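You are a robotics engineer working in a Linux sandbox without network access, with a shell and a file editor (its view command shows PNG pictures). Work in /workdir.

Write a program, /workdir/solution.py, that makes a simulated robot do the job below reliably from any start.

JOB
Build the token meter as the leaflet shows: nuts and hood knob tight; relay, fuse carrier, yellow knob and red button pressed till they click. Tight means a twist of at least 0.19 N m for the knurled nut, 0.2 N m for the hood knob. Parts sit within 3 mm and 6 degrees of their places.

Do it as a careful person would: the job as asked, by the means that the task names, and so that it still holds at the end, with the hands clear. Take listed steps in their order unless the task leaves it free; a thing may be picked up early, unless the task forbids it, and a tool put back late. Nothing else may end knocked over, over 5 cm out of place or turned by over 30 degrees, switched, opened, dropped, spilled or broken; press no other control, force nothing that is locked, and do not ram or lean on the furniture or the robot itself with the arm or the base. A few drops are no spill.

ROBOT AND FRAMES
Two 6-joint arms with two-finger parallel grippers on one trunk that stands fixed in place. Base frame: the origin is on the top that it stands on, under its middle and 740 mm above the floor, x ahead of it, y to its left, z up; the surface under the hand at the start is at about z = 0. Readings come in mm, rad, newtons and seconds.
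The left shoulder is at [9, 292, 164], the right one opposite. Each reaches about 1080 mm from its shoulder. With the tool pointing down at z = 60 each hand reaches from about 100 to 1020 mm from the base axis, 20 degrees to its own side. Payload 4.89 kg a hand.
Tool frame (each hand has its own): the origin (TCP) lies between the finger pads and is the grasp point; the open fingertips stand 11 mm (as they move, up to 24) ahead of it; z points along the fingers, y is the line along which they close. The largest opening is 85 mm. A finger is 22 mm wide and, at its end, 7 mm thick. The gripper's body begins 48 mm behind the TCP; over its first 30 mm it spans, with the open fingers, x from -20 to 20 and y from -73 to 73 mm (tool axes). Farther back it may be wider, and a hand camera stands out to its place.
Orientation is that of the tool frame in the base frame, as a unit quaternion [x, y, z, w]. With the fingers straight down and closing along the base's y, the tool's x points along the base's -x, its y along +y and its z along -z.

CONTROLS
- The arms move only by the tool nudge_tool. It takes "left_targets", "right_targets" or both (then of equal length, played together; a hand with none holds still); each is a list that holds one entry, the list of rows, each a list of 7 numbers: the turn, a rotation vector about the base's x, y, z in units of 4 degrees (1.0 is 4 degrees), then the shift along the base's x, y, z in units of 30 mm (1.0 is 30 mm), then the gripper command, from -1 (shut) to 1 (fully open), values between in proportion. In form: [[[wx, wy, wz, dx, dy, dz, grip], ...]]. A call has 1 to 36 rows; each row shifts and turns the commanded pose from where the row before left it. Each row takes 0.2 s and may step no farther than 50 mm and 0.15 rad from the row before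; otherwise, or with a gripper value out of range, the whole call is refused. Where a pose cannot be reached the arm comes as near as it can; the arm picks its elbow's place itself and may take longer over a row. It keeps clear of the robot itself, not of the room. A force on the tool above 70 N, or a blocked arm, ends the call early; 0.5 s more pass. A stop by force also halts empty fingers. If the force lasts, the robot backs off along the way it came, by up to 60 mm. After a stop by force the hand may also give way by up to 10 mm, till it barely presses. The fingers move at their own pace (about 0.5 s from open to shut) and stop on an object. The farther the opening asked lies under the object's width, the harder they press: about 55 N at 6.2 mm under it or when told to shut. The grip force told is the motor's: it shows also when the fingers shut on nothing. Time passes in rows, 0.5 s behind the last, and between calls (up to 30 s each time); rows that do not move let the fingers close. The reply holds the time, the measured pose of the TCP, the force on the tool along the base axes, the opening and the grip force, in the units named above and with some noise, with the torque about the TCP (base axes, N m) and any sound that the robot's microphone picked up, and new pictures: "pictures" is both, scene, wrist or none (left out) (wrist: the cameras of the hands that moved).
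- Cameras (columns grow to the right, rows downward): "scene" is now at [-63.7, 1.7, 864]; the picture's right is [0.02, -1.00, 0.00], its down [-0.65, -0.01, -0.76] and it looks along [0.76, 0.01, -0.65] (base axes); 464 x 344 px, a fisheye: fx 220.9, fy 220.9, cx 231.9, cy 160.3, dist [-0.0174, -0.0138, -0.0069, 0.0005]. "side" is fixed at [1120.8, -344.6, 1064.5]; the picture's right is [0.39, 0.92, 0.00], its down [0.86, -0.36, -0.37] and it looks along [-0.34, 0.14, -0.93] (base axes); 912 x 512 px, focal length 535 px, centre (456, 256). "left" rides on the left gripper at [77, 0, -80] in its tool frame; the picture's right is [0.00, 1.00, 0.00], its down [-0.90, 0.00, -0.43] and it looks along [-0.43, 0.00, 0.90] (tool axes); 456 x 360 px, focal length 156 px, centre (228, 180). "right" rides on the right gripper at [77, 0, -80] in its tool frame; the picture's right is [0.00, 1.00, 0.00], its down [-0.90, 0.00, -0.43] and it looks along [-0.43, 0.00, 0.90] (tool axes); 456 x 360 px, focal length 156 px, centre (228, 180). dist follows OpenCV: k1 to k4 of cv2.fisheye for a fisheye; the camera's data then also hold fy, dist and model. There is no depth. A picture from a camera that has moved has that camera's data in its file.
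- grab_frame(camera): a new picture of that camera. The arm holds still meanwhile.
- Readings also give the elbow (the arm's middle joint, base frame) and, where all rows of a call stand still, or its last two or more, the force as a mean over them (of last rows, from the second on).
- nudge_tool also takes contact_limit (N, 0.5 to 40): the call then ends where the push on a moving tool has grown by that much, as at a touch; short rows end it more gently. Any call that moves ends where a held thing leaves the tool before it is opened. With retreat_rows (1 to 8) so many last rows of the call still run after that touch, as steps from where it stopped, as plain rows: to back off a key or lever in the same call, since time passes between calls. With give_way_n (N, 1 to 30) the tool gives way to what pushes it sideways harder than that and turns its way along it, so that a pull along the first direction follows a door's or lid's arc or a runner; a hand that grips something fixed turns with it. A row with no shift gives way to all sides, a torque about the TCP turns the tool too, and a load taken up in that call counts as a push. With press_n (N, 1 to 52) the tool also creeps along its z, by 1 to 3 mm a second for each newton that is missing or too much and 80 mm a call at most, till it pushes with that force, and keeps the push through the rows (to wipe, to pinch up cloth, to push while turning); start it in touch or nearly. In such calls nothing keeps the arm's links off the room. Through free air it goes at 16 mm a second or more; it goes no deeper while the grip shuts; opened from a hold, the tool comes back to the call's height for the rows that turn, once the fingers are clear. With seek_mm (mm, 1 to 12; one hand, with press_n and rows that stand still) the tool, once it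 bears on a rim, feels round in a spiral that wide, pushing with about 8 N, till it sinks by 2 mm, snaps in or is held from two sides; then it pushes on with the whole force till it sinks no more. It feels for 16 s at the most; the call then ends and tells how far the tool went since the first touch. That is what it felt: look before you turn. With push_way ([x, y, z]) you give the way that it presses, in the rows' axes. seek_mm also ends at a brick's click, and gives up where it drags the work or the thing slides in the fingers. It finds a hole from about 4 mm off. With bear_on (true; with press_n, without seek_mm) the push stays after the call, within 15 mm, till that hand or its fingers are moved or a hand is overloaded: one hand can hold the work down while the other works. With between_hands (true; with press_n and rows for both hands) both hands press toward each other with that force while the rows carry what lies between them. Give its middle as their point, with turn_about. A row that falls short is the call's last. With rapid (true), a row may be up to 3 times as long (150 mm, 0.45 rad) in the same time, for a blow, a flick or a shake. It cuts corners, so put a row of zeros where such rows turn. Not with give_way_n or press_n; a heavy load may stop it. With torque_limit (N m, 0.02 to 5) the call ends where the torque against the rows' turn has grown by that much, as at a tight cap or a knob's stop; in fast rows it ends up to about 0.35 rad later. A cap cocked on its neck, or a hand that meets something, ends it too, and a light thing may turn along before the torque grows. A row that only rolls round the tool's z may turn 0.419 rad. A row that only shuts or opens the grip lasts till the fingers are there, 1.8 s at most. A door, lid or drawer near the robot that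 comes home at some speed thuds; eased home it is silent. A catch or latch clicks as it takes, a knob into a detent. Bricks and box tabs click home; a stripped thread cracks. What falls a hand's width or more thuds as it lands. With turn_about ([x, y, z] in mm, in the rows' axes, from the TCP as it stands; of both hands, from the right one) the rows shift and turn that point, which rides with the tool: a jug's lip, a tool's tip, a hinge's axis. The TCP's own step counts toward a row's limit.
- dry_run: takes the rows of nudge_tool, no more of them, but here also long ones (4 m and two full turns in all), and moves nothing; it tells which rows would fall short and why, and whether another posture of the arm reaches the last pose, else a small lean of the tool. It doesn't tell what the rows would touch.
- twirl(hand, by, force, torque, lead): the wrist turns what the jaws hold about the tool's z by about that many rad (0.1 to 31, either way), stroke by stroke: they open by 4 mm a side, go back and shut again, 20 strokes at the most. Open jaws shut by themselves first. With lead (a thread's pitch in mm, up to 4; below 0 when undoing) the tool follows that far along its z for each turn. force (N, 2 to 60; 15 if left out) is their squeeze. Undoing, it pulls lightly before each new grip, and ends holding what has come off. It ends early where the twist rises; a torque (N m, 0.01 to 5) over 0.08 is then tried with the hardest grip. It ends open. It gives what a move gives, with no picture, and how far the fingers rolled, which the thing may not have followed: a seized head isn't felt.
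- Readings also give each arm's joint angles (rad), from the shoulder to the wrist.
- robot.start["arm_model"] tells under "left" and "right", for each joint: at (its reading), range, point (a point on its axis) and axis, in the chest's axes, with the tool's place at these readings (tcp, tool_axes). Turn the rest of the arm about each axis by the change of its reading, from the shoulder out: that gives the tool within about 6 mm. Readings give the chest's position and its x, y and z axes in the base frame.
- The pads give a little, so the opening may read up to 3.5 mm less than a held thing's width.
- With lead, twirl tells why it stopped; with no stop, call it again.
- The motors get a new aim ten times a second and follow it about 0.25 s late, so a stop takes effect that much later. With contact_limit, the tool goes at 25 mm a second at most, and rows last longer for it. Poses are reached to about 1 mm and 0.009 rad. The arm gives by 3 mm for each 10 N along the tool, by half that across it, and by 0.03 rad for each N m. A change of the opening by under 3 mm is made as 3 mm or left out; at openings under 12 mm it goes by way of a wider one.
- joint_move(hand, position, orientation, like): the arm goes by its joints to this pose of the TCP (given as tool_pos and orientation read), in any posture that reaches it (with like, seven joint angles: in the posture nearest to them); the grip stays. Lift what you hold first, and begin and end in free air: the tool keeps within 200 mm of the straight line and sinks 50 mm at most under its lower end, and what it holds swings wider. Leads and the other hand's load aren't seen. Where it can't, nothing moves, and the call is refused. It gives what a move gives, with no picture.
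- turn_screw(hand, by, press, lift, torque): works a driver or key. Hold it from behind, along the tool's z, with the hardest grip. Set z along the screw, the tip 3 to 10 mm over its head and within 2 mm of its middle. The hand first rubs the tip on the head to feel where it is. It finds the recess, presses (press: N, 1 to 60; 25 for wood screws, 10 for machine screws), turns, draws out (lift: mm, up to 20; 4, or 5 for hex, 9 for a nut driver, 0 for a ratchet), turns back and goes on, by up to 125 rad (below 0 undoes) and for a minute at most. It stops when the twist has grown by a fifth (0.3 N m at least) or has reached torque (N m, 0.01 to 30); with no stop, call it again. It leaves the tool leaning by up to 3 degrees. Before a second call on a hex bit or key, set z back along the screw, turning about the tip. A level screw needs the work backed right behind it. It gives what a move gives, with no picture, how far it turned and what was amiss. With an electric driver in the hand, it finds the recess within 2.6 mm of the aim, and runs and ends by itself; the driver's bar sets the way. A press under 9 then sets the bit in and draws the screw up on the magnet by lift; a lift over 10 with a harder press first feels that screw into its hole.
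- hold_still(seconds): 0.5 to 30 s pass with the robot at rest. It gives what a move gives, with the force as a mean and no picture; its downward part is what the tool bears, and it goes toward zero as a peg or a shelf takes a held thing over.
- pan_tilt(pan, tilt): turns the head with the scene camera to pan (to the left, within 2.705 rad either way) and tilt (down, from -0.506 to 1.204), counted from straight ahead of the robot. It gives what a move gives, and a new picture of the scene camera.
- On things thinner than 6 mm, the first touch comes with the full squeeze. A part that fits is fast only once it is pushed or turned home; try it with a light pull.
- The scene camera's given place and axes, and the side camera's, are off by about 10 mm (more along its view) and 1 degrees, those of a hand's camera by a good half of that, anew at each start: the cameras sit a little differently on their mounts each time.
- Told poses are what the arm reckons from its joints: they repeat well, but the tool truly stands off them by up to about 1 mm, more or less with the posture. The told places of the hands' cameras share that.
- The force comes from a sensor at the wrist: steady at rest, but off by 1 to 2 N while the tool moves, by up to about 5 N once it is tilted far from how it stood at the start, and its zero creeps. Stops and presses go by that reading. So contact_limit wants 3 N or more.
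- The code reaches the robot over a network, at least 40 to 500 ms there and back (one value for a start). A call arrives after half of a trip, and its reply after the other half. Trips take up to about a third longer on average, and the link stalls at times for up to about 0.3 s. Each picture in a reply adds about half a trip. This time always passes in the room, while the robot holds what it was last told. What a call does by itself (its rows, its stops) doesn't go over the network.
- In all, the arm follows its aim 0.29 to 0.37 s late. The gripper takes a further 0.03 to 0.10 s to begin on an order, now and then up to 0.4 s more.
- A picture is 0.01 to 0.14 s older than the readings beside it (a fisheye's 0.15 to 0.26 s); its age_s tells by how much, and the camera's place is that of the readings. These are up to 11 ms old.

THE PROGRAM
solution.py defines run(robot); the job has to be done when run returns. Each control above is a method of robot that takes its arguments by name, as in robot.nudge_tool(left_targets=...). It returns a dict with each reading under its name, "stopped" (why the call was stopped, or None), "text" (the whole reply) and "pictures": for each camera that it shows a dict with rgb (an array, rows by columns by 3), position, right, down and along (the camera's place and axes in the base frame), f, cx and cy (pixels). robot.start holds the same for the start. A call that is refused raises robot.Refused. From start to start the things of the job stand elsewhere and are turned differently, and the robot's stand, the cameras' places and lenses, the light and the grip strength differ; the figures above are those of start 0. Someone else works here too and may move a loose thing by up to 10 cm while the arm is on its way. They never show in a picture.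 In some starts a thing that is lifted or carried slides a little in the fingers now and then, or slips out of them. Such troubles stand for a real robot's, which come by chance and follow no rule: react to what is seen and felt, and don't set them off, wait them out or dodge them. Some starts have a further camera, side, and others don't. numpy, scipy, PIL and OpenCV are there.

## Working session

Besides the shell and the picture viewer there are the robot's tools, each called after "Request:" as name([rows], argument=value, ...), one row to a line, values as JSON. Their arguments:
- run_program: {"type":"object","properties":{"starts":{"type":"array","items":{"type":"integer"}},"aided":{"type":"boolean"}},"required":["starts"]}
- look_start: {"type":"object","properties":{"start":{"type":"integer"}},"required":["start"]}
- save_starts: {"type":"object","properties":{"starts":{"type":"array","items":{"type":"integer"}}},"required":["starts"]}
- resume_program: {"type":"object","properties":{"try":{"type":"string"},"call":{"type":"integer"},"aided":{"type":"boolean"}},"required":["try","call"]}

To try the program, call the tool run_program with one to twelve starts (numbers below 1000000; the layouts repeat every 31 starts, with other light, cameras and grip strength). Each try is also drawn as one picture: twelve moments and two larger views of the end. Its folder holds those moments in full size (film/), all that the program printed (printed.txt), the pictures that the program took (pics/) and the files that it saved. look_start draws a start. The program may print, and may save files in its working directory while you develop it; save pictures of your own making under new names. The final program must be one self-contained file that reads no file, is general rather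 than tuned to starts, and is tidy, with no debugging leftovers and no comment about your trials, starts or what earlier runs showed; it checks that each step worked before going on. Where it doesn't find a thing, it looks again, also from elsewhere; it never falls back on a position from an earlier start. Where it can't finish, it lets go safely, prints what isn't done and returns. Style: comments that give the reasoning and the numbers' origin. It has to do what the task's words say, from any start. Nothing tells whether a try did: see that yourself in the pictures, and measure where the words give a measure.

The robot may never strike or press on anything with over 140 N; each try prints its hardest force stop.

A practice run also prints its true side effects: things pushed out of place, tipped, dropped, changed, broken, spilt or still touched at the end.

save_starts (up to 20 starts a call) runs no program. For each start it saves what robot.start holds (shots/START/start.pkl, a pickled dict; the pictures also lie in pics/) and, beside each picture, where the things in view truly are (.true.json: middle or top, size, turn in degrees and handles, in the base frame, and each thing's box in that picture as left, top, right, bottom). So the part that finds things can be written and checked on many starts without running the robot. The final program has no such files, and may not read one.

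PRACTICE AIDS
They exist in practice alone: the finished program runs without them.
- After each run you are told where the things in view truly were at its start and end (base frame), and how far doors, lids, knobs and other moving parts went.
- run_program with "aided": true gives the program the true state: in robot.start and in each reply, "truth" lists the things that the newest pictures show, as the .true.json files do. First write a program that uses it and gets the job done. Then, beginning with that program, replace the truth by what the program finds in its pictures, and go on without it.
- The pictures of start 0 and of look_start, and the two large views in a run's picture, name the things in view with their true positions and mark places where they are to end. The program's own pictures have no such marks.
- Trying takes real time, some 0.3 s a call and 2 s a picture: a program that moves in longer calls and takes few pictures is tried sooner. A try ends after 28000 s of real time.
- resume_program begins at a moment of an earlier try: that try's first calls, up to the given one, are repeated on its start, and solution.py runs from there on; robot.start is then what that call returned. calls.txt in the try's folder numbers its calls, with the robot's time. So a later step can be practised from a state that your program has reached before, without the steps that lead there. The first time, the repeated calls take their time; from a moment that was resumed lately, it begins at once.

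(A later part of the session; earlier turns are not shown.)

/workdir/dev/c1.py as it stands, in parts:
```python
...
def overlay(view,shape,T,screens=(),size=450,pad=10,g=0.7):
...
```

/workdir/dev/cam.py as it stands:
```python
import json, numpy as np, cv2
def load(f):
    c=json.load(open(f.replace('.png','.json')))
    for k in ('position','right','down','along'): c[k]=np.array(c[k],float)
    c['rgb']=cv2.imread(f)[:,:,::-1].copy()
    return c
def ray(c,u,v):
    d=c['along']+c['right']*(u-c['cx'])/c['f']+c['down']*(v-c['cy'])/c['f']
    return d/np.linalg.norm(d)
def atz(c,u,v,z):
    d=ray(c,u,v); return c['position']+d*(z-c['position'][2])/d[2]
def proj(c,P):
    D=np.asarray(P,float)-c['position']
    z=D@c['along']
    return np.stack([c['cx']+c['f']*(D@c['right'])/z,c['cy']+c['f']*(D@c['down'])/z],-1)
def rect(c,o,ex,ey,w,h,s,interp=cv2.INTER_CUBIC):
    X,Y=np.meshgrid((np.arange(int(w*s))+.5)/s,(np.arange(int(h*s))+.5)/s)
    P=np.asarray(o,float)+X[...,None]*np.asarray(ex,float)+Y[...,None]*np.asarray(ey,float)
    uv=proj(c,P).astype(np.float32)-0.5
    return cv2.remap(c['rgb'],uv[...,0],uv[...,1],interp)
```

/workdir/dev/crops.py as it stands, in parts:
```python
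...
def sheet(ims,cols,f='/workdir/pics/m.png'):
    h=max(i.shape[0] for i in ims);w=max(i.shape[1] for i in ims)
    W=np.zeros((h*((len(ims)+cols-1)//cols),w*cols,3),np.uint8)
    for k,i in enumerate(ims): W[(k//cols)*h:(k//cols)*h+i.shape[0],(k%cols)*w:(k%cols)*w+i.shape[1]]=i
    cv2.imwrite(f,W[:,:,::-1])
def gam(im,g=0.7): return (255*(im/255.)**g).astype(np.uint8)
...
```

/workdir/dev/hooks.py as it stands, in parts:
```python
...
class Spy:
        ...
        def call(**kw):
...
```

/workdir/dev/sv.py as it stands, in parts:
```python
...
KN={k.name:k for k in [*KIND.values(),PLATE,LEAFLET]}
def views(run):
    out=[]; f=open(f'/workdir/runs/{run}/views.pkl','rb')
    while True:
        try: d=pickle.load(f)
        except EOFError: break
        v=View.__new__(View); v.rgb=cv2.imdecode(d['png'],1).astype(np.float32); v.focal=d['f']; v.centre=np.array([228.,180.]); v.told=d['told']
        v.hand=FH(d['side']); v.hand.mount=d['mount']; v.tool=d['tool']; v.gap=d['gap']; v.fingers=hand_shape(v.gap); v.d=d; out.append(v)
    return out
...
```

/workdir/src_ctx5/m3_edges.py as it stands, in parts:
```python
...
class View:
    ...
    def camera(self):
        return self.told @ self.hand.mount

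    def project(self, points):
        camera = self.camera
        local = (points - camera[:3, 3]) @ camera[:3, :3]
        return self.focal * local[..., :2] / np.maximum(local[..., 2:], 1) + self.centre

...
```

Request:
run_program(starts=[103,104,105,106,107,108])

```text
start 103: the program ran to its end; ended at 1657 s after 446 calls; force stops 0; side effects: none; picture: runs/020_start103/film.png
truly, at the start (base frame, mm): timer board middle [857.0, -577.0, 13.0], turned -132.0 degrees; transformer middle [758.0, -595.0, 16.0], turned -90.0 degrees; token track middle [900.0, -322.0, 12.0], turned -1.0 degrees; gauge rail middle [720.0, -340.0, 6.0], turned 13.0 degrees; round magnet middle [750.0, -454.0, 9.0], turned -48.0 degrees; track cover middle [952.0, -200.0, 9.0], turned -120.0 degrees; cash cup middle [893.0, -449.0, 20.0], turned -57.0 degrees; meter hood middle [620.0, 229.0, 41.0], turned -44.0 degrees; relay middle [775.0, -336.0, 10.0], turned -48.0 degrees; fuse carrier middle [666.0, -50.0, 6.0], turned 39.0 degrees; knurled nut middle [914.0, 30.0, 8.0], turned 100.0 degrees; knurled nut middle [844.0, 5.0, 8.0], turned -9.0 degrees; hood knob middle [796.0, 28.0, 9.0], turned -12.0 degrees; minutes knob middle [805.0, -412.0, 9.0], turned 74.0 degrees; return button middle [863.0, 107.0, 9.0], turned 40.0 degrees; meter leaflet middle [526.0, -208.0, 133.0], turned 89.0 degrees
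truly, at the end (base frame, mm): timer board middle [745.0, -220.0, 29.0], turned 90.0 degrees; transformer middle [827.0, -240.0, 24.0], turned 90.0 degrees; token track middle [748.0, -95.0, 20.0], turned 90.0 degrees; gauge rail middle [760.0, -102.0, 26.0], turned 90.0 degrees; round magnet middle [739.0, -83.0, 22.0], turned 52.0 degrees; track cover middle [747.0, -95.0, 41.0], turned -90.0 degrees; cash cup middle [893.0, -449.0, 20.0], turned -57.0 degrees; meter hood middle [620.0, 229.0, 41.0], turned -44.0 degrees; relay middle [827.0, -195.0, 24.0], turned 90.0 degrees; fuse carrier middle [827.0, -158.0, 23.0], turned -90.0 degrees; knurled nut middle [914.0, 30.0, 8.0], turned 100.0 degrees; knurled nut middle [836.0, -19.0, 13.0], turned -17.0 degrees; hood knob middle [796.0, 28.0, 9.0], turned -12.0 degrees; minutes knob middle [805.0, -412.0, 9.0], turned 74.0 degrees; return button middle [863.0, 107.0, 9.0], turned 40.0 degrees
relay: the relay does not click
fuse carrier: the fuse carrier does not click
fuse carrier: something lies where the fuse carrier was to be set down
token track: the token track has slid in the fingers
knurled nut: the part slipped out of the left hand
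knurled nut: no hand can bring the knurled nut to its place
knurled nut: no hand can bring the knurled nut to its place
knurled nut: no hand can bring the knurled nut to its place
knurled nut: no hand can bring the knurled nut to its place
knurled nut: no hand can bring the knurled nut to its place
knurled nut: no hand can bring the knurled nut to its place
knurled nut: no hand can bring the knurled nut to its place
Stopped: the knurled nut could not be fitted. Not fitted: knurled nut, knurled nut, cash cup, hood, hood knob, red button, yellow knob

start 104: the program ran to its end; ended at 2354 s after 779 calls; force stops 0; side effects: none; picture: runs/020_start104/film.png
truly, at the start (base frame, mm): timer board middle [736.0, -360.0, 13.0], turned 56.0 degrees; transformer middle [961.0, -523.0, 16.0], turned -175.0 degrees; token track middle [849.0, -368.0, 12.0], turned -95.0 degrees; gauge rail middle [921.0, -375.0, 6.0], turned -153.0 degrees; round magnet middle [974.0, -425.0, 9.0], turned -22.0 degrees; track cover middle [938.0, -102.0, 9.0], turned -73.0 degrees; cash cup middle [843.0, -488.0, 20.0], turned 19.0 degrees; meter hood middle [661.0, 172.0, 41.0], turned 175.0 degrees; relay middle [975.0, -367.0, 10.0], turned 84.0 degrees; fuse carrier middle [957.0, -285.0, 6.0], turned -154.0 degrees; knurled nut middle [905.0, -246.0, 8.0], turned -163.0 degrees; knurled nut middle [746.0, 21.0, 8.0], turned -42.0 degrees; hood knob middle [881.0, 289.0, 9.0], turned 166.0 degrees; minutes knob middle [729.0, -562.0, 9.0], turned -4.0 degrees; return button middle [959.0, -8.0, 9.0], turned -162.0 degrees; meter leaflet middle [571.0, -222.0, 133.0], turned 93.0 degrees
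truly, at the end (base frame, mm): timer board middle [745.0, -219.0, 29.0], turned 90.0 degrees; transformer middle [827.0, -239.0, 24.0], turned 91.0 degrees; token track middle [747.0, -94.0, 20.0], turned 91.0 degrees; gauge rail middle [759.0, -101.0, 25.0], turned -89.0 degrees; round magnet middle [737.0, -82.0, 22.0], turned 81.0 degrees; track cover middle [747.0, -94.0, 41.0], turned -90.0 degrees; cash cup middle [826.0, -88.0, 28.0], turned 90.0 degrees; meter hood middle [785.0, -150.0, 49.0], turned 90.0 degrees; relay middle [827.0, -194.0, 24.0], turned 90.0 degrees; fuse carrier middle [827.0, -157.0, 24.0], turned -90.0 degrees; knurled nut middle [738.0, -55.0, 43.0], turned -86.0 degrees; knurled nut middle [755.0, -135.0, 43.0], turned 45.0 degrees; hood knob middle [759.0, 20.0, 9.0], turned -154.0 degrees; minutes knob middle [729.0, -562.0, 9.0], turned -4.0 degrees; return button middle [698.0, 22.0, 9.0], turned 137.0 degrees
relay: the part slipped out of the right hand
relay: the part slipped out of the right hand
fuse carrier: the part slipped out of the right hand
fuse carrier: the fuse carrier does not click
hood: the right hand has no free way to [625. 175. 103.]
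hood: the back plate is not to be found
hood: the back plate is not to be found
hood: the back plate is not to be found
hood: the back plate is not to be found
hood: the back plate is not to be found
hood: the back plate is not to be found
hood: the back plate is not to be found
Stopped: the hood could not be fitted. Not fitted: hood, hood knob, red button, yellow knob

start 105: the program ran to its end; ended at 2208 s after 768 calls; force stops 0; side effects: none; picture: runs/020_start105/film.png
truly, at the start (base frame, mm): timer board middle [777.0, -482.0, 13.0], turned -22.0 degrees; transformer middle [985.0, -278.0, 16.0], turned 104.0 degrees; token track middle [668.0, -470.0, 12.0], turned -91.0 degrees; gauge rail middle [925.0, -375.0, 6.0], turned 41.0 degrees; round magnet middle [844.0, -410.0, 9.0], turned -50.0 degrees; track cover middle [930.0, 26.0, 9.0], turned 132.0 degrees; cash cup middle [877.0, -623.0, 20.0], turned -163.0 degrees; meter hood middle [669.0, 162.0, 41.0], turned -171.0 degrees; relay middle [927.0, -287.0, 10.0], turned -89.0 degrees; fuse carrier middle [926.0, -209.0, 6.0], turned 140.0 degrees; knurled nut middle [651.0, -115.0, 8.0], turned 93.0 degrees; knurled nut middle [657.0, -53.0, 8.0], turned 5.0 degrees; hood knob middle [936.0, 115.0, 9.0], turned -131.0 degrees; minutes knob middle [657.0, -259.0, 9.0], turned 61.0 degrees; return button middle [884.0, 136.0, 9.0], turned -137.0 degrees; meter leaflet middle [490.0, -223.0, 133.0], turned 91.0 degrees
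truly, at the end (base frame, mm): timer board middle [745.0, -220.0, 29.0], turned 90.0 degrees; transformer middle [827.0, -240.0, 24.0], turned 90.0 degrees; token track middle [747.0, -95.0, 20.0], turned 91.0 degrees; gauge rail middle [759.0, -101.0, 25.0], turned 91.0 degrees; round magnet middle [738.0, -83.0, 22.0], turned 41.0 degrees; track cover middle [747.0, -96.0, 41.0], turned 91.0 degrees; cash cup middle [828.0, -89.0, 28.0], turned 90.0 degrees; meter hood middle [786.0, -150.0, 49.0], turned 90.0 degrees; relay middle [827.0, -195.0, 24.0], turned 91.0 degrees; fuse carrier middle [827.0, -158.0, 23.0], turned 90.0 degrees; knurled nut middle [755.0, -135.0, 43.0], turned -173.0 degrees; knurled nut middle [739.0, -55.0, 43.0], turned 110.0 degrees; hood knob middle [785.0, -175.0, 78.0], turned -24.0 degrees; minutes knob middle [785.0, -238.0, 80.0], turned 136.0 degrees; return button middle [788.0, -50.0, 80.0], turned -86.0 degrees
transformer: the part slipped out of the right hand
cash cup: the cash cup has slid in the fingers
The token meter is built.

start 106: the program ran to its end; ended at 2830 s after 952 calls; force stops 0; side effects: none; picture: runs/020_start106/film.png
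truly, at the start (base frame, mm): timer board middle [746.0, -414.0, 13.0], turned -10.0 degrees; transformer middle [950.0, -342.0, 16.0], turned -121.0 degrees; token track middle [942.0, -206.0, 12.0], turned -134.0 degrees; gauge rail middle [1012.0, -325.0, 6.0], turned 96.0 degrees; round magnet middle [665.0, -244.0, 9.0], turned -65.0 degrees; track cover middle [919.0, -49.0, 9.0], turned 101.0 degrees; cash cup middle [793.0, -337.0, 20.0], turned 178.0 degrees; meter hood middle [634.0, 226.0, 41.0], turned 144.0 degrees; relay middle [674.0, -499.0, 10.0], turned -139.0 degrees; fuse carrier middle [885.0, -412.0, 6.0], turned -122.0 degrees; knurled nut middle [879.0, 154.0, 8.0], turned 166.0 degrees; knurled nut middle [997.0, -36.0, 8.0], turned 52.0 degrees; hood knob middle [777.0, 27.0, 9.0], turned 115.0 degrees; minutes knob middle [667.0, -100.0, 9.0], turned -167.0 degrees; return button middle [950.0, 222.0, 9.0], turned 62.0 degrees; meter leaflet middle [517.0, -178.0, 133.0], turned 96.0 degrees
truly, at the end (base frame, mm): timer board middle [744.0, -221.0, 29.0], turned 90.0 degrees; transformer middle [826.0, -241.0, 24.0], turned 91.0 degrees; token track middle [745.0, -96.0, 20.0], turned 91.0 degrees; gauge rail middle [757.0, -103.0, 25.0], turned 90.0 degrees; round magnet middle [736.0, -84.0, 22.0], turned -24.0 degrees; track cover middle [745.0, -95.0, 41.0], turned 90.0 degrees; cash cup middle [824.0, -89.0, 30.0], turned 91.0 degrees; meter hood middle [784.0, -151.0, 49.0], turned 91.0 degrees; relay middle [826.0, -196.0, 24.0], turned 90.0 degrees; fuse carrier middle [826.0, -159.0, 23.0], turned 90.0 degrees; knurled nut middle [754.0, -136.0, 43.0], turned -112.0 degrees; knurled nut middle [737.0, -56.0, 43.0],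 turned 126.0 degrees; hood knob middle [784.0, -176.0, 78.0], turned -151.0 degrees; minutes knob middle [784.0, -239.0, 80.0], turned -74.0 degrees; return button middle [786.0, -51.0, 80.0], turned 169.0 degrees
timer board: the part slipped out of the right hand
timer board: the timer board was not found
timer board: the timer board was not found
relay: the relay does not click
fuse carrier: the fuse carrier does not click
cash cup: something lies where the cash cup was to be set down
The token meter is built.

start 107: the program ran to its end; ended at 2251 s after 861 calls; force stops 0; side effects: none; picture: runs/020_start107/film.png
truly, at the start (base frame, mm): timer board middle [698.0, -587.0, 13.0], turned 88.0 degrees; transformer middle [777.0, -339.0, 16.0], turned 10.0 degrees; token track middle [891.0, -376.0, 12.0], turned -16.0 degrees; gauge rail middle [930.0, -171.0, 6.0], turned -78.0 degrees; round magnet middle [940.0, -279.0, 9.0], turned -58.0 degrees; track cover middle [905.0, 94.0, 9.0], turned 118.0 degrees; cash cup middle [853.0, -508.0, 20.0], turned 25.0 degrees; meter hood middle [673.0, 184.0, 41.0], turned 125.0 degrees; relay middle [700.0, -417.0, 10.0], turned -39.0 degrees; fuse carrier middle [722.0, -512.0, 6.0], turned 66.0 degrees; knurled nut middle [635.0, -108.0, 8.0], turned -144.0 degrees; knurled nut middle [984.0, -72.0, 8.0], turned 34.0 degrees; hood knob middle [985.0, 71.0, 9.0], turned 40.0 degrees; minutes knob middle [968.0, -441.0, 9.0], turned -8.0 degrees; return button middle [967.0, 338.0, 9.0], turned -101.0 degrees; meter leaflet middle [483.0, -253.0, 133.0], turned 92.0 degrees
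truly, at the end (base frame, mm): timer board middle [744.0, -220.0, 29.0], turned 90.0 degrees; transformer middle [826.0, -241.0, 24.0], turned -90.0 degrees; token track middle [745.0, -95.0, 20.0], turned 90.0 degrees; gauge rail middle [756.0, -101.0, 25.0], turned -90.0 degrees; round magnet middle [736.0, -83.0, 22.0], turned 34.0 degrees; track cover middle [745.0, -95.0, 41.0], turned 90.0 degrees; cash cup middle [825.0, -88.0, 28.0], turned 90.0 degrees; meter hood middle [784.0, -150.0, 49.0], turned 90.0 degrees; relay middle [825.0, -195.0, 24.0], turned 90.0 degrees; fuse carrier middle [825.0, -158.0, 23.0], turned 90.0 degrees; knurled nut middle [753.0, -135.0, 43.0], turned -47.0 degrees; knurled nut middle [737.0, -55.0, 43.0], turned 127.0 degrees; hood knob middle [783.0, -175.0, 78.0], turned 132.0 degrees; minutes knob middle [784.0, -238.0, 80.0], turned 61.0 degrees; return button middle [786.0, -50.0, 80.0], turned -72.0 degrees; meter leaflet middle [483.0, -253.0, 133.0], turned 92.0 degrees
relay: the relay does not click
The token meter is built.

start 108: the program ran to its end; ended at 2309 s after 955 calls; force stops 0; side effects: none; picture: runs/020_start108/film.png
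truly, at the start (base frame, mm): timer board middle [962.0, -428.0, 13.0], turned 111.0 degrees; transformer middle [610.0, -454.0, 16.0], turned -114.0 degrees; token track middle [765.0, -519.0, 12.0], turned 176.0 degrees; gauge rail middle [845.0, -323.0, 6.0], turned -29.0 degrees; round magnet middle [672.0, -83.0, 9.0], turned 59.0 degrees; track cover middle [846.0, 56.0, 9.0], turned 88.0 degrees; cash cup middle [905.0, -566.0, 20.0], turned -79.0 degrees; meter hood middle [748.0, 265.0, 41.0], turned -158.0 degrees; relay middle [810.0, -394.0, 10.0], turned -108.0 degrees; fuse carrier middle [962.0, -247.0, 6.0], turned -123.0 degrees; knurled nut middle [952.0, 235.0, 8.0], turned 66.0 degrees; knurled nut middle [700.0, 25.0, 8.0], turned 168.0 degrees; hood knob middle [936.0, 347.0, 9.0], turned 37.0 degrees; minutes knob middle [768.0, -323.0, 9.0], turned -113.0 degrees; return button middle [970.0, 1.0, 9.0], turned 171.0 degrees; meter leaflet middle [519.0, -198.0, 133.0], turned 89.0 degrees
truly, at the end (base frame, mm): timer board middle [746.0, -221.0, 29.0], turned 90.0 degrees; transformer middle [827.0, -240.0, 24.0], turned 90.0 degrees; token track middle [748.0, -96.0, 20.0], turned 90.0 degrees; gauge rail middle [747.0, -100.0, 26.0], turned -110.0 degrees; round magnet middle [738.0, -83.0, 22.0], turned 132.0 degrees; track cover middle [846.0, 56.0, 9.0], turned 88.0 degrees; cash cup middle [905.0, -566.0, 20.0], turned -79.0 degrees; meter hood middle [748.0, 265.0, 41.0], turned -158.0 degrees; relay middle [827.0, -195.0, 24.0], turned 90.0 degrees; fuse carrier middle [827.0, -158.0, 23.0], turned 90.0 degrees; knurled nut middle [952.0, 235.0, 8.0], turned 66.0 degrees; knurled nut middle [700.0, 25.0, 8.0], turned 168.0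 degrees; hood knob middle [936.0, 347.0, 9.0], turned 37.0 degrees; minutes knob middle [768.0, -323.0, 9.0], turned -113.0 degrees; return button middle [970.0, 1.0, 9.0], turned 171.0 degrees
fuse carrier: the fuse carrier does not click
gauge rail: the part slipped out of the right hand
gauge rail: the gauge rail does not go into its seat
gauge rail: the gauge rail does not go into its seat
gauge rail: the gauge rail does not go into its seat
gauge rail: the part slipped out of the right hand
gauge rail: the gauge rail was not found
gauge rail: the gauge rail was not found
gauge rail: the gauge rail was not found
gauge rail: the gauge rail was not found
gauge rail: the gauge rail was not found
gauge rail: the gauge rail was not found
gauge rail: the gauge rail was not found
Stopped: the gauge rail could not be fitted. Not fitted: gauge rail, track cover, knurled nut, knurled nut, cash cup, hood, hood knob, red button, yellow knob
```

```bash
cd /workdir && cat > dev/lg.sh <<'E'
#!/bin/bash
# lg.sh RUN from to [all]: compact log between two calls
awk -v a=$2 -v b=$3 '{n=substr($1,2,length($1)-2)+0; if ($1 ~ /^\[[0-9]+\]$/ && n>=a && n<=b) print}' /workdir/runs/$1/log.txt | if [ -z "$4" ]; then grep -v '^\[[0-9]*\]     '; else cat; fi | sed -E "s/nudge //; s/contact_limit/cl/; s/'pictures': 'wrist'/pic/; s/torque_limit/tl/; s/np.float64\(([^)]*)\)/\1/g; s/the force on the tool changed by as much as was asked/TOUCH/; s/ +/ /g" | cut -c1-170
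E
chmod +x dev/lg.sh; grep -n "TROUBLE" runs/020_start103/log.txt | head -8 | cut -c1-100; grep "TROUBLE" runs/020_start104/log.txt | head -7; grep "TROUBLE" runs/020_start106/log.txt; grep "TROUBLE" runs/020_start108/log.txt | head -8; cat dev/sv.py
```

```text
151:[94] TROUBLE the relay does not click
300:[200] TROUBLE the fuse carrier does not click
345:[232] TROUBLE something lies where the fuse carrier was to be set down
436:[296] TROUBLE the token track has slid in the fingers
587:[396] TROUBLE the part slipped out of the left hand
608:[409] TROUBLE no hand can bring the knurled nut to its place
619:[415] TROUBLE no hand can bring the knurled nut to its place
631:[421] TROUBLE no hand can bring the knurled nut to its place
[89] TROUBLE the part slipped out of the right hand
[108] TROUBLE the part slipped out of the right hand
[154] TROUBLE the part slipped out of the right hand
[210] TROUBLE the fuse carrier does not click
[709] TROUBLE the right hand has no free way to [625. 175. 103.]
[722] TROUBLE the back plate is not to be found
[733] TROUBLE the back plate is not to be found
[64] TROUBLE the part slipped out of the right hand
[79] TROUBLE the timer board was not found
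[92] TROUBLE the timer board was not found
[166] TROUBLE the relay does not click
[266] TROUBLE the fuse carrier does not click
[650] TROUBLE something lies where the cash cup was to be set down
[155] TROUBLE the fuse carrier does not click
[342] TROUBLE the part slipped out of the right hand
[495] TROUBLE the gauge rail does not go into its seat
[656] TROUBLE the gauge rail does not go into its seat
[819] TROUBLE the gauge rail does not go into its seat
[848] TROUBLE the part slipped out of the right hand
[863] TROUBLE the gauge rail was not found
[878] TROUBLE the gauge rail was not found
from c1 import *
KN={k.name:k for k in [*KIND.values(),PLATE,LEAFLET]}
def views(run):
    out=[]; f=open(f'/workdir/runs/{run}/views.pkl','rb')
    while True:
        try: d=pickle.load(f)
        except EOFError: break
        v=View.__new__(View); v.rgb=cv2.imdecode(d['png'],1).astype(np.float32); v.focal=d['f']; v.centre=np.array([228.,180.]); v.told=d['told']
        v.hand=FH(d['side']); v.hand.mount=d['mount']; v.tool=d['tool']; v.gap=d['gap']; v.fingers=hand_shape(v.gap); v.d=d; out.append(v)
    return out
if __name__=='__main__':
    ims=[]
    for r in sys.argv[2:]:
      for v in views(r):
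        if v.d['tag'] in sys.argv[1].split(','):
            im=overlay(v,KN[v.d['kind']].shape,v.d['pose'],[(v.tool,v.fingers)],300,14).copy()
            cv2.putText(im,f"{v.d['call']} {v.d['tag']}",(2,12),0,.45,(255,255,0)); ims.append(im)
    sheet(ims,6)
```

```bash
cd /workdir && dev/lg.sh 020_start103 392 409 all | grep -v "r [0-9]* {pic}" | head -30; echo; dev/lg.sh 020_start103 225 234 all; echo; dev/lg.sh 020_start104 690 722 all | head -60
```

```text
[392] l 1 t 1346.0 [842.9, 4.7, 71.5] F [1.4, 0.0, -0.5] gap 35.2 0.1 
[393] l 1 t 1347.4 [842.9, 3.8, 71.3] F [1.3, 0.1, 0.0] gap 35.2 0.0 
[394] l 21 {'cl': 5} t 1352.8 [842.7, 4.0, 30.9] F [1.1, 0.1, -0.3] gap 35.2 0.1 
[395] l 2 {pic} t 1354.5 [842.7, 4.0, 30.7] F [1.1, 0.4, -0.2] gap 24.8 55.8 
[396] l 8 {'cl': 8} t 1357.6 [842.3, 3.8, 70.8] F [0.4, 0.7, -0.7] gap 13.3 0.1 the held thing left the tool 
[396] resync (1.806923629034754, 0.4477788068794372)
[396] TROUBLE the part slipped out of the left hand
[397] l 10 {'cl': 15} t 1360.8 [842.5, 3.9, 120.5] F [0.4, 0.0, -0.5] gap 13.3 0.1 
[398] l 24 t 1366.7 [500.5, 450.1, 379.3] F [1.2, 0.5, -0.8] gap 13.3 0.1 
[402] r 36 t 1392.7 [744.5, -135.2, 136.5] F [0.3, 0.4, 0.4] gap 85.2 0.1 
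[403] meter [ 0. -0.12 -0.07 0.1 ] 0.79
[403] meter [ 0.34 -0.04 0.07 -0.02 -0.15 0.11 0. 0. -0.16 -0. ] 0.8
[406] find knurled nut [1.19, 1.16, 1.16, 1.15] [843.28 -25.98 11.66 -21.15 -83.18 -24.59]
[406] recover knurled nut 1.19 [835.94 -21.59 -0.03 6.26 -2.98 150.35] [1. 0. 0.]
[407] recognise knurled nut 0.86 [ 0.75 -1.32 0.22 -12.11 -5.1 0.41]
[407] find knurled nut [0.91, 0.0] [836.38 -8.16 12.4 66.04 -71.3 66.04]
[409] recognise knurled nut 1.2 [ 0.75 0.29 -0.23 0.88 -5.01 0.99]
[409] TROUBLE no hand can bring the knurled nut to its place

[225] r 1 t 820.5 [782.0, -351.2, 67.9] F [-0.3, 0.5, 1.7] gap 21.9 0.0 
[226] r 20 {'cl': 5} t 825.7 [782.4, -351.4, 28.1] F [-0.2, 0.8, 3.1] gap 21.9 0.0 
[227] r 2 {pic} t 827.6 [782.4, -351.5, 28.1] F [-0.2, 1.2, 2.9] gap 12.1 56.0 
[228] r 8 {'cl': 8} t 830.6 [782.0, -351.2, 68.0] F [0.0, 0.2, 1.9] gap 12.1 55.8 
[229] r 36 t 838.9 [691.8, -411.1, 41.3] F [0.2, 0.7, 3.3] gap 12.1 55.6 
[230] r 1 t 840.3 [691.7, -411.1, 41.2] F [0.1, 1.1, 3.1] gap 12.1 55.8 
[231] r 12 {'cl': 4} t 841.7 [691.8, -411.1, 41.2] F [0.0, 1.0, 3.5] gap 12.1 55.4 TOUCH 
[231] set down 14.82
[232] r 3 t 843.5 [691.6, -411.1, 70.9] F [-0.1, 1.6, 2.0] gap 12.1 56.3 
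[232] TROUBLE something lies where the fuse carrier was to be set down
[233] r 26 {'cl': 4} t 847.9 [692.1, -411.3, 41.2] F [-0.3, 1.0, 3.1] gap 12.1 55.5 TOUCH 
[234] r 2 t 849.9 [692.1, -411.3, 41.2] F [0.0, 1.1, 2.8] gap 19.6 0.1 

[690] r 1 t 1885.3 [782.0, -113.2, 118.4] F [0.9, 1.0, -3.1] gap 30.1 50.1 
[691] r 14 {'cl': 5} t 1888.3 [783.2, -113.0, 100.5] F [2.4, 1.0, -3.2] gap 30.1 51.2 TOUCH 
[691] lowered 22 [-0.7 -0.06 5.66]
[692] r 6 t 1890.3 [781.8, -112.5, 118.0] F [1.0, 1.2, -4.4] gap 30.1 50.8 
[693] r 1 t 1891.3 [782.9, -110.6, 117.9] F [0.3, 1.1, -4.0] gap 30.1 50.3 
[694] r 1 t 1892.4 [782.5, -111.4, 117.8] F [1.0, 0.7, -4.0] gap 30.1 51.4 
[695] r 1 t 1893.4 [781.4, -110.9, 117.9] F [0.8, 0.7, -4.0] gap 30.1 50.6 
[696] r 1 t 1894.4 [782.1, -112.2, 118.3] F [0.5, 1.1, -3.6] gap 30.1 51.2 
[697] r 14 {'cl': 5} t 1897.4 [783.1, -112.6, 100.2] F [2.3, -0.3, -2.8] gap 30.1 50.7 TOUCH 
[697] lowered 23 [-0.8 0.34 5.36]
[698] r 6 t 1899.5 [781.7, -111.8, 117.8] F [0.4, 1.4, -4.0] gap 30.1 50.7 
[699] r 2 t 1900.7 [786.9, -112.1, 118.2] F [0.7, 1.1, -3.5] gap 30.1 50.9 
[700] r 1 t 1901.7 [786.6, -112.9, 117.3] F [0.1, 1.5, -3.0] gap 30.1 51.0 
[701] r 1 t 1902.7 [786.2, -113.9, 117.5] F [0.5, 1.2, -3.8] gap 30.1 50.7 
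[702] r 14 {'cl': 5} t 1904.4 [785.7, -114.2, 112.3] F [0.0, 1.3, -3.4] gap 30.1 50.5 TOUCH 
[702] lowered 24 [ 1.8 -1.26 17.46]
[703] r 2 t 1905.7 [785.9, -114.3, 118.3] F [0.4, 1.1, -3.6] gap 30.1 50.3 
[704] r 1 t 1906.7 [785.8, -114.1, 117.9] F [0.2, 1.3, -4.1] gap 30.1 51.0 
[705] r 1 t 1907.7 [784.5, -114.6, 118.5] F [-0.3, 1.3, -4.0] gap 30.1 50.8 
[706] r 1 t 1908.7 [784.1, -115.6, 117.0] F [-0.1, 0.9, -3.3] gap 30.1 51.3 
[707] r 14 {'cl': 5} t 1911.8 [784.3, -113.9, 99.9] F [0.7, 2.4, -3.3] gap 30.1 51.0 TOUCH 
[707] lowered 25 [ 0.4 -0.96 5.06]
[708] r 6 t 1913.9 [784.6, -115.3, 118.3] F [-0.2, 0.8, -3.7] gap 30.1 50.8 
[708] putting back the hood does not go into its seat
[709] r 8 {'cl': 8} t 1916.3 [784.2, -115.0, 158.2] F [0.6, 0.8, -4.1] gap 30.1 50.8 
[709] TROUBLE the right hand has no free way to [625. 175. 103.]
[710] r 36 {'cl': 4} t 1923.2 [784.0, -114.2, 107.8] F [0.6, 2.7, -4.3] gap 30.1 51.0 TOUCH 
[711] r 2 t 1924.6 [784.5, -115.6, 107.8] F [1.2, 1.2, -0.8] gap 37.1 0.1 
[712] r 9 t 1927.2 [784.1, -115.3, 147.3] F [0.2, 1.2, -1.0] gap 37.1 0.1 
[713] r 36 t 1935.3 [831.3, -148.9, 179.8] F [-0.1, 0.7, -0.5] gap 84.8 0.0 
[714] r 1 {pic} t 1936.4 [831.3, -148.9, 180.0] F [-0.2, 0.7, -0.7] gap 84.8 0.0 
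[715] r 18 {pic} t 1940.9 [786.7, -233.3, 169.2] F [0.4, 2.3, -1.2] gap 84.8 0.0 
[716] r 35 {pic} t 1948.9 [764.9, -70.9, 169.5] F [0.6, 0.9, 0.5] gap 84.8 0.0 
[716] meter [-0.22 0.05 0.15 0.03] 0.42
[716] meter [ 0.72 -0.51 1.32 0.53 0.01 -0.18 -0.34 0.25 -0.06 0.01] 0.35
[716] find back plate [0.96, 0.95, 0.93, 0.92] [ 827.65 -105.72 -0. -0. -0. 179.23]
[717] r 9 {pic} t 1961.4 [865.1, -135.0, 179.4] F [0.3, 0.8, -1.3] gap 84.8 0.1 
[718] r 25 {pic} t 1967.4 [830.7, -190.0, 167.6] F [0.1, 1.5, -1.0] gap 84.8 0.0 
[719] r 30 {pic} t 1974.4 [741.0, -12.5, 186.6] F [-1.1, 0.6, 0.4] gap 84.8 0.1 
[719] meter [-2.53 1.7 -0.15 -0. ] 0.16
[719] find back plate [1.14, 1.04, 0.71, 0.71] [ 786.52 -150.53 0.01 0. -0. 90.23]
[720] r 11 {pic} t 1986.7 [835.3, -150.5, 178.9] F [0.6, 1.6, -0.5] gap 84.8 0.1 
[721] r 18 {pic} t 1991.3 [790.9, -234.3, 167.8] F [0.4, 1.7, -0.9] gap 84.8 0.1 
[722] r 35 {pic} t 1999.3 [769.3, -72.6, 167.8] F [0.1, 0.7, -0.5] gap 84.8 0.0 
[722] meter [1.85 1. 0.72 0.1 ] 0.37
[722] find back plate [0.92, 0.92, 0.91, 0.91] [ 811.95 -191.83 0. -0. 0. -179.9 ]
[722] TROUBLE the back plate is not to be found
```

```bash
cd /workdir && for s in 104 105 106 107; do echo == $s; awk '/STEP 10/,/STEP 12/' runs/020_start$s/log.txt | grep -v '^\[[0-9]*\]     ' | grep "plan\|lowered\|slide\|part \|above" | sed -E 's/ +/ /g' | cut -c1-150 | awk '/lowered/{printf "%s %s %s %s %s %s; ", $3,$4,$5,$6,$7,$8; next} /plan/{print "\n" $0; next} {printf "%s | ", $0}' | grep -v "False"; done; grep -A3 '^\[231\]' runs/020_start103/text.txt | cut -c1-100; grep -A22 '^\[231\]' runs/020_start103/text.txt | grep "right_elbow"
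```

```text
== 104

[518] plan cash cup right 0 44 True [ 842.8 -487.22 -0.01 0. -0. 19.66] [827.01 -86.69 8.49 0. 0. 90.1 ]
[520] above [-0.19 0.04 -0.38 -0. 0. 0.24] 0.75 | [526] slide 122.05 [ 4 27 11 12 9 20 2 5 27 51 28 3 96 41 26 16 24 9 11 6 12 3 5 2 5] | 0 [ 0.04 -0.15 -0.37] ; [533] part cash cup [-0.45 0.15 0.43] 0.74 | 
[537] above [ 0.05 -0.32 -0.02 -0. -0. 0.02] 0.85 | 
[550] plan hood knob right 0 26.6 True [759.42 21.34 -0. -0. -0. 60. ] [ 784.51 -173.93 68.56 0. 0. 90.23]

[554] above [-0.12 0.07 0.02 0. 0. 0.02] 0.77 | 
[566] plan red button right 0 18 True [698.41 23.04 -0. 0. -0. -60. ] [787.01 -48.92 70.56 0. 0. 90.23]

[567] plan yellow knob right 0 24.4 True [ 728.98 -561. 0. 0. -0. -12. ] [ 784.76 -236.93 70.56 0. 0. 90.23]

[569] plan hood right 0 30 True [660.23 171.87 -0.01 0.01 -0. 174.51] [ 784.41 -148.93 7.56 0. 0. 90.23]
[572] above [-0.09 0.32 -0.01 -0.01 0.01 0.08] 0.92 | [581] slide 224.07 [19 14 10 16 14 27 50 66 30 34 52 78 22 27 13 28 20 17 22 22 24 23 26 19 11] | 0 [-0.2 0.14 5.16]  ; 1 [ 0.8 -0.16 5.26] ; 2 [-0.4 -1.26 5.36]  ; 3 [0.5 0.24 5.36]  ; 4 [-0.9 0.24 5.46]  ; 5 [0. 0.34 5.66]  ; 6 [ 0.7 -0.86 5.36] ; 7 [0.9 0.14 5.66]  ; 8 [-0.7 -1.36 5.26]  ; 9 [-0.9 0.54 5.76]  ; 10 [0. 1.04 6.06]  ; 11 [ 1. -0.56 5.56] ; 12 [0.9 0.64 5.66]  ; 13 [-1.1 0.34 5.76]  ; 14 [ 0.2 -1.26 5.66] ; 15 [-1. -0.36 5.36]  ; 16 [-0.8 0.44 5.46]  ; 17 [-0.1 1.44 21.46]  ; 18 [ 2. 0.84 21.66] ; 19 [ 0.9 -0.96 5.46] ; 20 [1.5 0.84 7.06]  ; 21 [-1.5 -1.16 5.86]  ; 22 [-0.7 -0.06 5.66]  ; 23 [-0.8 0.34 5.36]  ; 24 [ 1.8 -1.26 17.46] ; 25 [ 0.4 -0.96 5.06] ; 
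== 105

[521] plan cash cup right 0 44 True [ 876.76 -623.94 -0.07 0. -0. -162.2 ] [827.87 -87.61 7.87 0. 0. 90.38]
[523] above [-0.04 0.49 -0.21 -0. 0. -0.7 ] 0.66 | [531] slide 107.06 [13 17 17 15 27 65 41 67 37 14 22 12 4 4 1 2 5 2 1 2 2 1 1 1 1] | 
[545] plan cash cup right 0 44 True [ 878.72 -624.03 -0.03 -0. -0. -162.26] [827.58 -88.08 8. 0. 0. 90.18]
[547] above [ 0.19 0.48 -0.1 0. 0. -0.67] 0.6 | [555] slide 102.39 [ 4 2 2 2 4 2 8 12 17 26 38 61 50 71 24 15 4 1 1 2 2 1 1 1 1] | 0 [-0.16 -0.47 0.09]  ; [562] part cash cup [-0.79 0.22 0.94] 0.52 | 
[566] above [-0.07 0.05 -0.04 0. -0. 0.03] 0.64 | 
[578] plan hood knob right 0 26.6 True [762.58 21.44 -0.01 -0. -0. 60. ] [ 786.24 -175.77 68.75 0. 0. 90.12]

[582] above [-0.04 -0.23 -0.02 -0. -0. 0.01] 0.57 | 
[593] plan red button right 0 18 True [703.84 19.46 -0. 0. -0. 0. ] [788.98 -50.77 70.75 0. 0. 90.12]

[594] plan yellow knob right 0 24.4 True [ 657.9 -260.05 0. 0. -0. 13.5 ] [ 786.37 -238.77 70.75 0. 0. 90.12]

[596] plan hood right 0 30 True [ 668.94 162.21 -0.33 -0. 0. -170.69] [ 786.19 -150.77 7.75 0. 0. 90.12]
[599] above [ 0.01 -0.08 0.04 -0. 0. -0.03] 0.94 | [606] slide 346.56 [ 2 3 9 13 16 16 4 18 60 79 95 77 306 114 24 13 6 6 9 11 23 15 10 12 13] | 0 [ 0.11 -0.23 0.55] ; [613] part hood [ 0.47 -0.66 0.04] 0.94 | 
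== 106

[638] plan cash cup right 0 44 True [ 792.22 -334.18 0. -0. -0. -2.29] [824.42 -87.63 8.03 0. -0.01 89.72]
[640] above [-0.06 -0.13 -0.07 -0. -0. 0.06] 0.46 | [646] slide 96.27 [ 6 4 5 6 10 59 21 31 14 28 26 13 2 3 5 3 5 2 3 3 2 1 2 2 1] | 
[664] above [ 3.2 -0.05 -0.06 0. 0.28 -0. ] 0.35 | 
[679] above [ 1.31 -0.07 -1.4 0. -1.9 -0. ] 0.34 | 
[691] plan cash cup right 0 44 True [ 922.06 -314.43 -0.01 -0. -0. 89.83] [824.13 -87.38 8.01 0. -0.01 90.32]
[693] above [ 0.14 0.24 0.05 0. -0. -0.28] 0.39 | [700] slide 78.51 [ 1 1 1 2 1 1 3 2 3 16 5 17 55 10 4 10 3 16 3 2 1 0 0 0 0] | 0 [0.73 0.4 0.78]  ; [708] part cash cup [-0. 1.17 0.47] 0.48 | 
[712] above [-0.74 -0.02 -0.02 0. 0. 0.01] 0.59 | 
[725] plan hood knob right 0 26.6 True [760.86 18.48 -0.01 -0. -0. 60.01] [ 782.86 -174.78 68.33 0. -0.01 90.72]

[729] above [ 0.18 -0.04 -0.03 0. -0. 0.02] 0.8 | 
[742] plan red button right 0 18 True [700.56 50.6 -0. -0. -0. 60. ] [784.29 -49.76 70.34 0. -0.01 90.72]

[743] plan yellow knob right 0 24.4 True [665.34 -98.96 0.01 0. -0. -3. ] [ 783.64 -237.78 70.32 0. -0.01 90.72]

[745] plan hood right -10 30 True [634.3 225.17 -0.09 -0. -0. 144.3 ] [ 782.55 -149.78 7.33 0. -0.01 90.72]
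[748] above [ 0. 0.07 0.03 -0. -0. -0.01] 0.82 | [755] slide 340.65 [ 38 44 64 53 46 27 29 29 14 10 2 70 292 41 26 18 13 14 14 11 11 24 73 16 30] | 0 [-0.2 0.22 0.12]  ; [763] part hood [ 0.16 -0.45 -0.13] 0.76 | 
== 107

[628] plan cash cup right 0 44 True [ 852.61 -507.31 -0.03 0. 0. 24.67] [825.36 -87.34 8.37 0.02 0. 90.09]
[630] above [ 0.01 0.01 -0.14 0. 0. 0.05] 0.62 | [637] slide 110.33 [ 4 8 12 8 8 15 4 6 8 4 23 20 78 9 25 14 22 3 4 2 2 1 1 1 2] | 0 [ 0.62 -0.01 4.15] ; 1 [-0.68 0.29 5.65]  ; 2 [ 0.92 -0.81 -0.05] ; [654] part cash cup [0.78 0.52 0.47] 0.54 | 
[658] above [ 0.1 0.03 -0.04 -0. -0. 0.03] 0.66 | 
[669] plan hood knob right 0 26.6 True [ 759.35 19.58 -0.01 0. -0. -119.99] [ 783.17 -175.24 68.86 0.02 0. 90.58]

[673] above [-0.04 0.04 -0.02 0. -0. 0.02] 0.72 | 
[684] plan red button right 0 18 True [669.84 -9.16 -0. -0. -0. 30. ] [784.91 -50.21 70.88 0.02 0. 90.58]

[687] above [-0.02 -0.06 -0. -0. 0. -0. ] 0.89 | 
[699] plan yellow knob right 0 24.4 True [ 849.15 -307.48 0.01 -0. -0. 89.99] [ 783.81 -238.24 70.84 0.02 0. 90.58]

[701] plan hood right -10 30 True [672.77 184.27 -0.33 0. -0. 124.92] [ 782.9 -150.23 7.86 0.02 0. 90.58]
[704] above [ 0.09 0.04 -0.04 0.01 -0. -0.02] 0.95 | [710] slide 387.76 [ 83 66 92 12 15 13 16 21 21 20 38 75 370 59 50 15 37 22 15 16 9 24 23 17 61] | 0 [0.68 0.77 0.55]  ; [716] part hood [ 0.96 -1.06 -0.22] 0.88 | 
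[231] nudge_tool {'contact_limit': 4} time_s: 841.7
left_tool_pos: [498.5, 449.7, 380.1]
left_orientation: [0.002, 1.0, -0.001, 0.002]
left_ft_force: [0.5, 0.0, -0.5]
right_elbow: [257.0, -518.0, 528.0]
```

```bash
cd /workdir && dev/lg.sh 020_start106 60 104 | grep -v "meter\|resync" | head -40; dev/lg.sh 020_start106 645 652 all;  dev/lg.sh 020_start106 655 690 | grep -v "meter\|resync"; dev/lg.sh 020_start106 701 708 all; cat > dev/vw.py <<'E'
# vw.py RUN:call[:tag][:x,y,z,size] ... crops round a point
from sv import *
ims=[]; cache={}
for a in sys.argv[1:]:
    p=a.split(':'); V=cache.setdefault(p[0],None) or views(p[0]); cache[p[0]]=V
    for v in [v for v in V if v.d['call']==int(p[1])][:int(p[3]) if len(p)>3 else 9]:
        if len(p)>2 and p[2]:
            x,y,z,r=map(float,p[2].split(',')); P=np.array([x,y,z]); uv=v.project(P); R=r*v.focal/np.linalg.norm(P-v.camera[:3,3])
            M=np.array([[150/R,0,150-150/R*(uv[0]-.5)],[0,150/R,150-150/R*(uv[1]-.5)]]); im=gam(cv2.warpAffine(v.rgb.astype(np.uint8),M,(300,300),flags=cv2.INTER_CUBIC),.7).copy()
        else: im=overlay(v,KN[v.d['kind']].shape,v.d['pose'],[(v.tool,v.fingers)],300,14).copy()
        cv2.putText(im,f"{p[0][-3:]} {v.d['call']} {v.d['tag']}",(2,12),0,.45,(255,255,0)); ims.append(im)
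sheet(ims,5)
E
cat dev/crops.py | head -20
```

```text
[64] TROUBLE the part slipped out of the right hand
[73] find timer board [1.11, 1.1, 1.07, 1.04] [ 704.17 -252.99 13.02 -70.34 68. -70.43]
[73] recover timer board 1.11 [ 717.31 -253.54 -8.89 -1.62 -0.38 0.31] [ 0. -1. 0.]
[74] recognise timer board 0.72 [-1.25 -9.03 -1.27 -0.37 -0.2 1.62]
[74] find timer board [0.9, 0.9, 0.79, 0.73] [ 729.69 -394. 21.99 -6.71 -124.09 124.09]
[76] recognise timer board 0.53 [ 2.43 -8.9 -0.71 -0.39 0.51 1.62]
[76] find timer board [1.14, 1.14, 0.8, 0.56] [ 730.23 -394.29 21.94 -6.66 -124.12 124.12]
[77] recognise timer board 0.62 [-0.57 -0.06 0.94 -0. -1.26 0. ]
[77] find timer board [0.74, 0.52, 0.51, 0.43] [ 789.31 -315.23 22. -89.99 1.79 -1.79]
[79] recognise timer board 0.57 [-0.52 0.01 0.63 -0. -0.7 -0. ]
[79] find timer board [0.59, 0.59, 0.36, 0.36] [ 730.7 -395.6 21.97 -4.86 -125.01 125.01]
[79] find timer board [1.09, 1.07, 1.05, 1.04] [ 704.56 -250.62 8.57 64.81 72.01 65.57]
[79] recover timer board 1.09 [ 717.64 -252.66 -13.29 -5.57 -0.19 0.44] [0. 1. 0.]
[79] TROUBLE the timer board was not found
[86] recognise timer board 0.65 [-2.12 13.29 -2.23 0.2 -0.57 5.57]
[86] find timer board [1.0, 1.0, 0.84, 0.84] [ 728.17 -393.52 21.99 89.88 -5.33 -5.33]
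[87] recognise timer board 0.55 [-0.79 0.01 1.2 0. 2.13 -0. ]
[87] find timer board [0.78, 0.52, 0.48, 0.48] [ 783.85 -315.56 22. 2.52 126.12 126.12]
[89] recognise timer board 0.58 [ 2.44 -0.04 0.97 0. 1.42 0. ]
[89] find timer board [0.56, 0.41, 0.4, 0.33] [ 717.37 -393.85 21.94 89.92 -4.52 -4.52]
[89] find timer board [1.01, 1.0, 0.99, 0.99] [ 704.58 -252.37 8.43 60.11 75.48 62.02]
[89] recover timer board 1.01 [ 717.62 -256.31 -13.19 -11.3 0.03 1.64] [0. 1. 0.]
[92] find timer board [1.74, 1.59, 1.24, 1.22] [ 726.38 -415.7 0.82 -2.17 0.05 -6.53]
[92] recover timer board 1.74 [ 726.38 -415.7 0.82 -2.17 0.05 -6.53] [0. 0. 1.]
[92] TROUBLE the timer board was not found
[99] recognise timer board 1.42 [ 1.75 0.2 -0.86 2.17 0.08 0.01]
[99] plan timer board right 0 41 False [ 728.14 -415.73 -0.04 -0. 0. -6.52] [ 700. -370. 0. 0. 0. 120.]
[100] close [-0.12 -0.07 -0.1 0. -0. 0.25] 0.53
[101] above [-0.21 -0.11 -0.23 -0. 0. -0.16] 0.6
[645] r 8 {'cl': 8} t 2066.7 [791.6, -334.8, 77.0] F [0.0, -0.4, -0.6] gap 44.0 48.9 
[646] r 27 {pic} t 2073.1 [823.5, -86.5, 60.5] F [0.0, -0.4, -0.6] gap 44.0 48.8 
[646] slide 96.27 [ 6 4 5 6 10 59 21 31 14 28 26 13 2 3 5 3 5 2 3 3 2 1 2 2 1]
[646] putting back the cash cup has slid in the fingers
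[647] r 9 {'cl': 8} t 2075.9 [824.0, -86.5, 100.4] F [0.0, -0.6, -0.8] gap 44.0 48.4 
[648] r 26 t 2082.0 [791.4, -333.5, 49.8] F [0.1, -0.5, -0.4] gap 44.0 48.1 
[649] r 11 {'cl': 4} t 2083.7 [791.9, -333.5, 46.7] F [0.0, -0.5, 0.6] gap 44.0 48.9 TOUCH 
[649] set down 9.6
[650] r 3 t 2085.1 [791.6, -333.5, 76.5] F [0.1, -0.5, -0.9] gap 44.0 49.0 
[650] TROUBLE something lies where the cash cup was to be set down
[651] r 29 {'cl': 4} t 2089.6 [792.0, -333.5, 46.8] F [0.0, -0.3, 0.9] gap 44.0 49.4 TOUCH 
[652] r 2 t 2091.0 [791.9, -333.5, 46.8] F [-0.2, -0.4, 0.1] gap 51.7 0.1 
[662] find cash cup [1.49, 1.49, 1.43, 1.43] [ 791.24 -353.82 20.84 2.27 126.28 127.9 ]
[662] recover cash cup 1.49 [ 791.35 -333.54 -0.91 1.23 0.09 88.79] [0. 1. 0.]
[662] plan cash cup right 0 80.0 False [ 791.24 -353.82 20.84 2.27 126.28 127.9 ] [ 830. -322.68 22. 87.75 -23.51 -23.51]
[663] close [-3.45 1.16 0.71 0.72 -0.05 -0.85] 0.7
[664] above [ 3.2 -0.05 -0.06 0. 0.28 -0. ] 0.35
[674] set down 0.47
[677] recognise cash cup 1.49 [ 2.66 0.01 0.87 0. 0.67 -0. ]
[677] plan cash cup right 45 80.0 False [ 831.87 -324.76 22.01 87.85 -22.99 -22.99] [ 910. -310. 0. 0. 0. 90.]
[678] close [-1.1 -0.07 2.73 -0. -0.25 0. ] 0.32
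[679] above [ 1.31 -0.07 -1.4 0. -1.9 -0. ] 0.34
[688] set down 0.51
[701] r 2 t 2263.9 [823.9, -92.0, 54.0] F [-0.2, -0.4, -0.7] gap 39.6 47.2 
[702] r 1 t 2265.0 [823.5, -88.5, 53.1] F [0.0, -0.8, -0.4] gap 39.6 47.9 
[703] r 1 t 2266.1 [823.4, -88.3, 52.9] F [0.1, -0.8, -0.7] gap 39.6 47.1 
[704] r 1 t 2267.2 [824.1, -87.2, 53.7] F [0.0, -0.6, -0.7] gap 39.6 47.6 
[705] r 7 {'cl': 5} t 2269.4 [824.5, -87.2, 45.9] F [1.0, -0.7, 0.3] gap 39.6 47.3 TOUCH 
[705] lowered 0 [0.73 0.4 0.78]
[706] r 2 t 2270.9 [823.3, -87.3, 45.6] F [0.2, -0.5, -0.1] gap 47.2 0.1 
[707] r 10 t 2273.8 [824.0, -87.2, 94.9] F [0.0, -0.6, -0.7] gap 47.2 0.1 
[708] r 8 {pic} t 2276.2 [822.2, -27.4, 94.0] F [0.6, -0.2, 0.1] gap 85.3 0.1 
[708] part cash cup [-0. 1.17 0.47] 0.48
[708] STEP 11 hood
import sys,pickle; sys.path.insert(0,'/workdir/dev')
from cam import *
def crop(c,P,rad,out=360):
    # virtual camera turned toward P, rad mm half width
    P=np.asarray(P,float); a=P-c['position']; D=np.linalg.norm(a); a/=D
    r=np.cross(c['down'],a); r/=np.linalg.norm(r); d=np.cross(a,r)
    return rect(c,P-r*rad-d*rad,r,d,2*rad,2*rad,out/2/rad)[:out,:out]
def sheet(ims,cols,f='/workdir/pics/m.png'):
    h=max(i.shape[0] for i in ims);w=max(i.shape[1] for i in ims)
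    W=np.zeros((h*((len(ims)+cols-1)//cols),w*cols,3),np.uint8)
    for k,i in enumerate(ims): W[(k//cols)*h:(k//cols)*h+i.shape[0],(k%cols)*w:(k%cols)*w+i.shape[1]]=i
    cv2.imwrite(f,W[:,:,::-1])
def gam(im,g=0.7): return (255*(im/255.)**g).astype(np.uint8)
from scipy.spatial.transform import Rotation as Rot
def fix(v,x):
    C=np.stack([v['right'],v['down'],v['along']],1); o=v['position']+C@np.asarray(x[:3]); C=C@Rot.from_rotvec(np.asarray(x[3:6])/100).as_matrix()
    return dict(v,position=o,right=C[:,0],down=C[:,1],along=C[:,2])
def top(c,centre,yaw,z,w,h,s,grid=10,g=0.75):
    a=np.radians(yaw); ex=np.array([np.cos(a),np.sin(a),0]); ey=np.array([-np.sin(a),np.cos(a),0])
    im=gam(rect(c,np.r_[centre[:2],z]-ex*w/2+ey*h/2,ex,-ey,w,h,s),g).copy()
```

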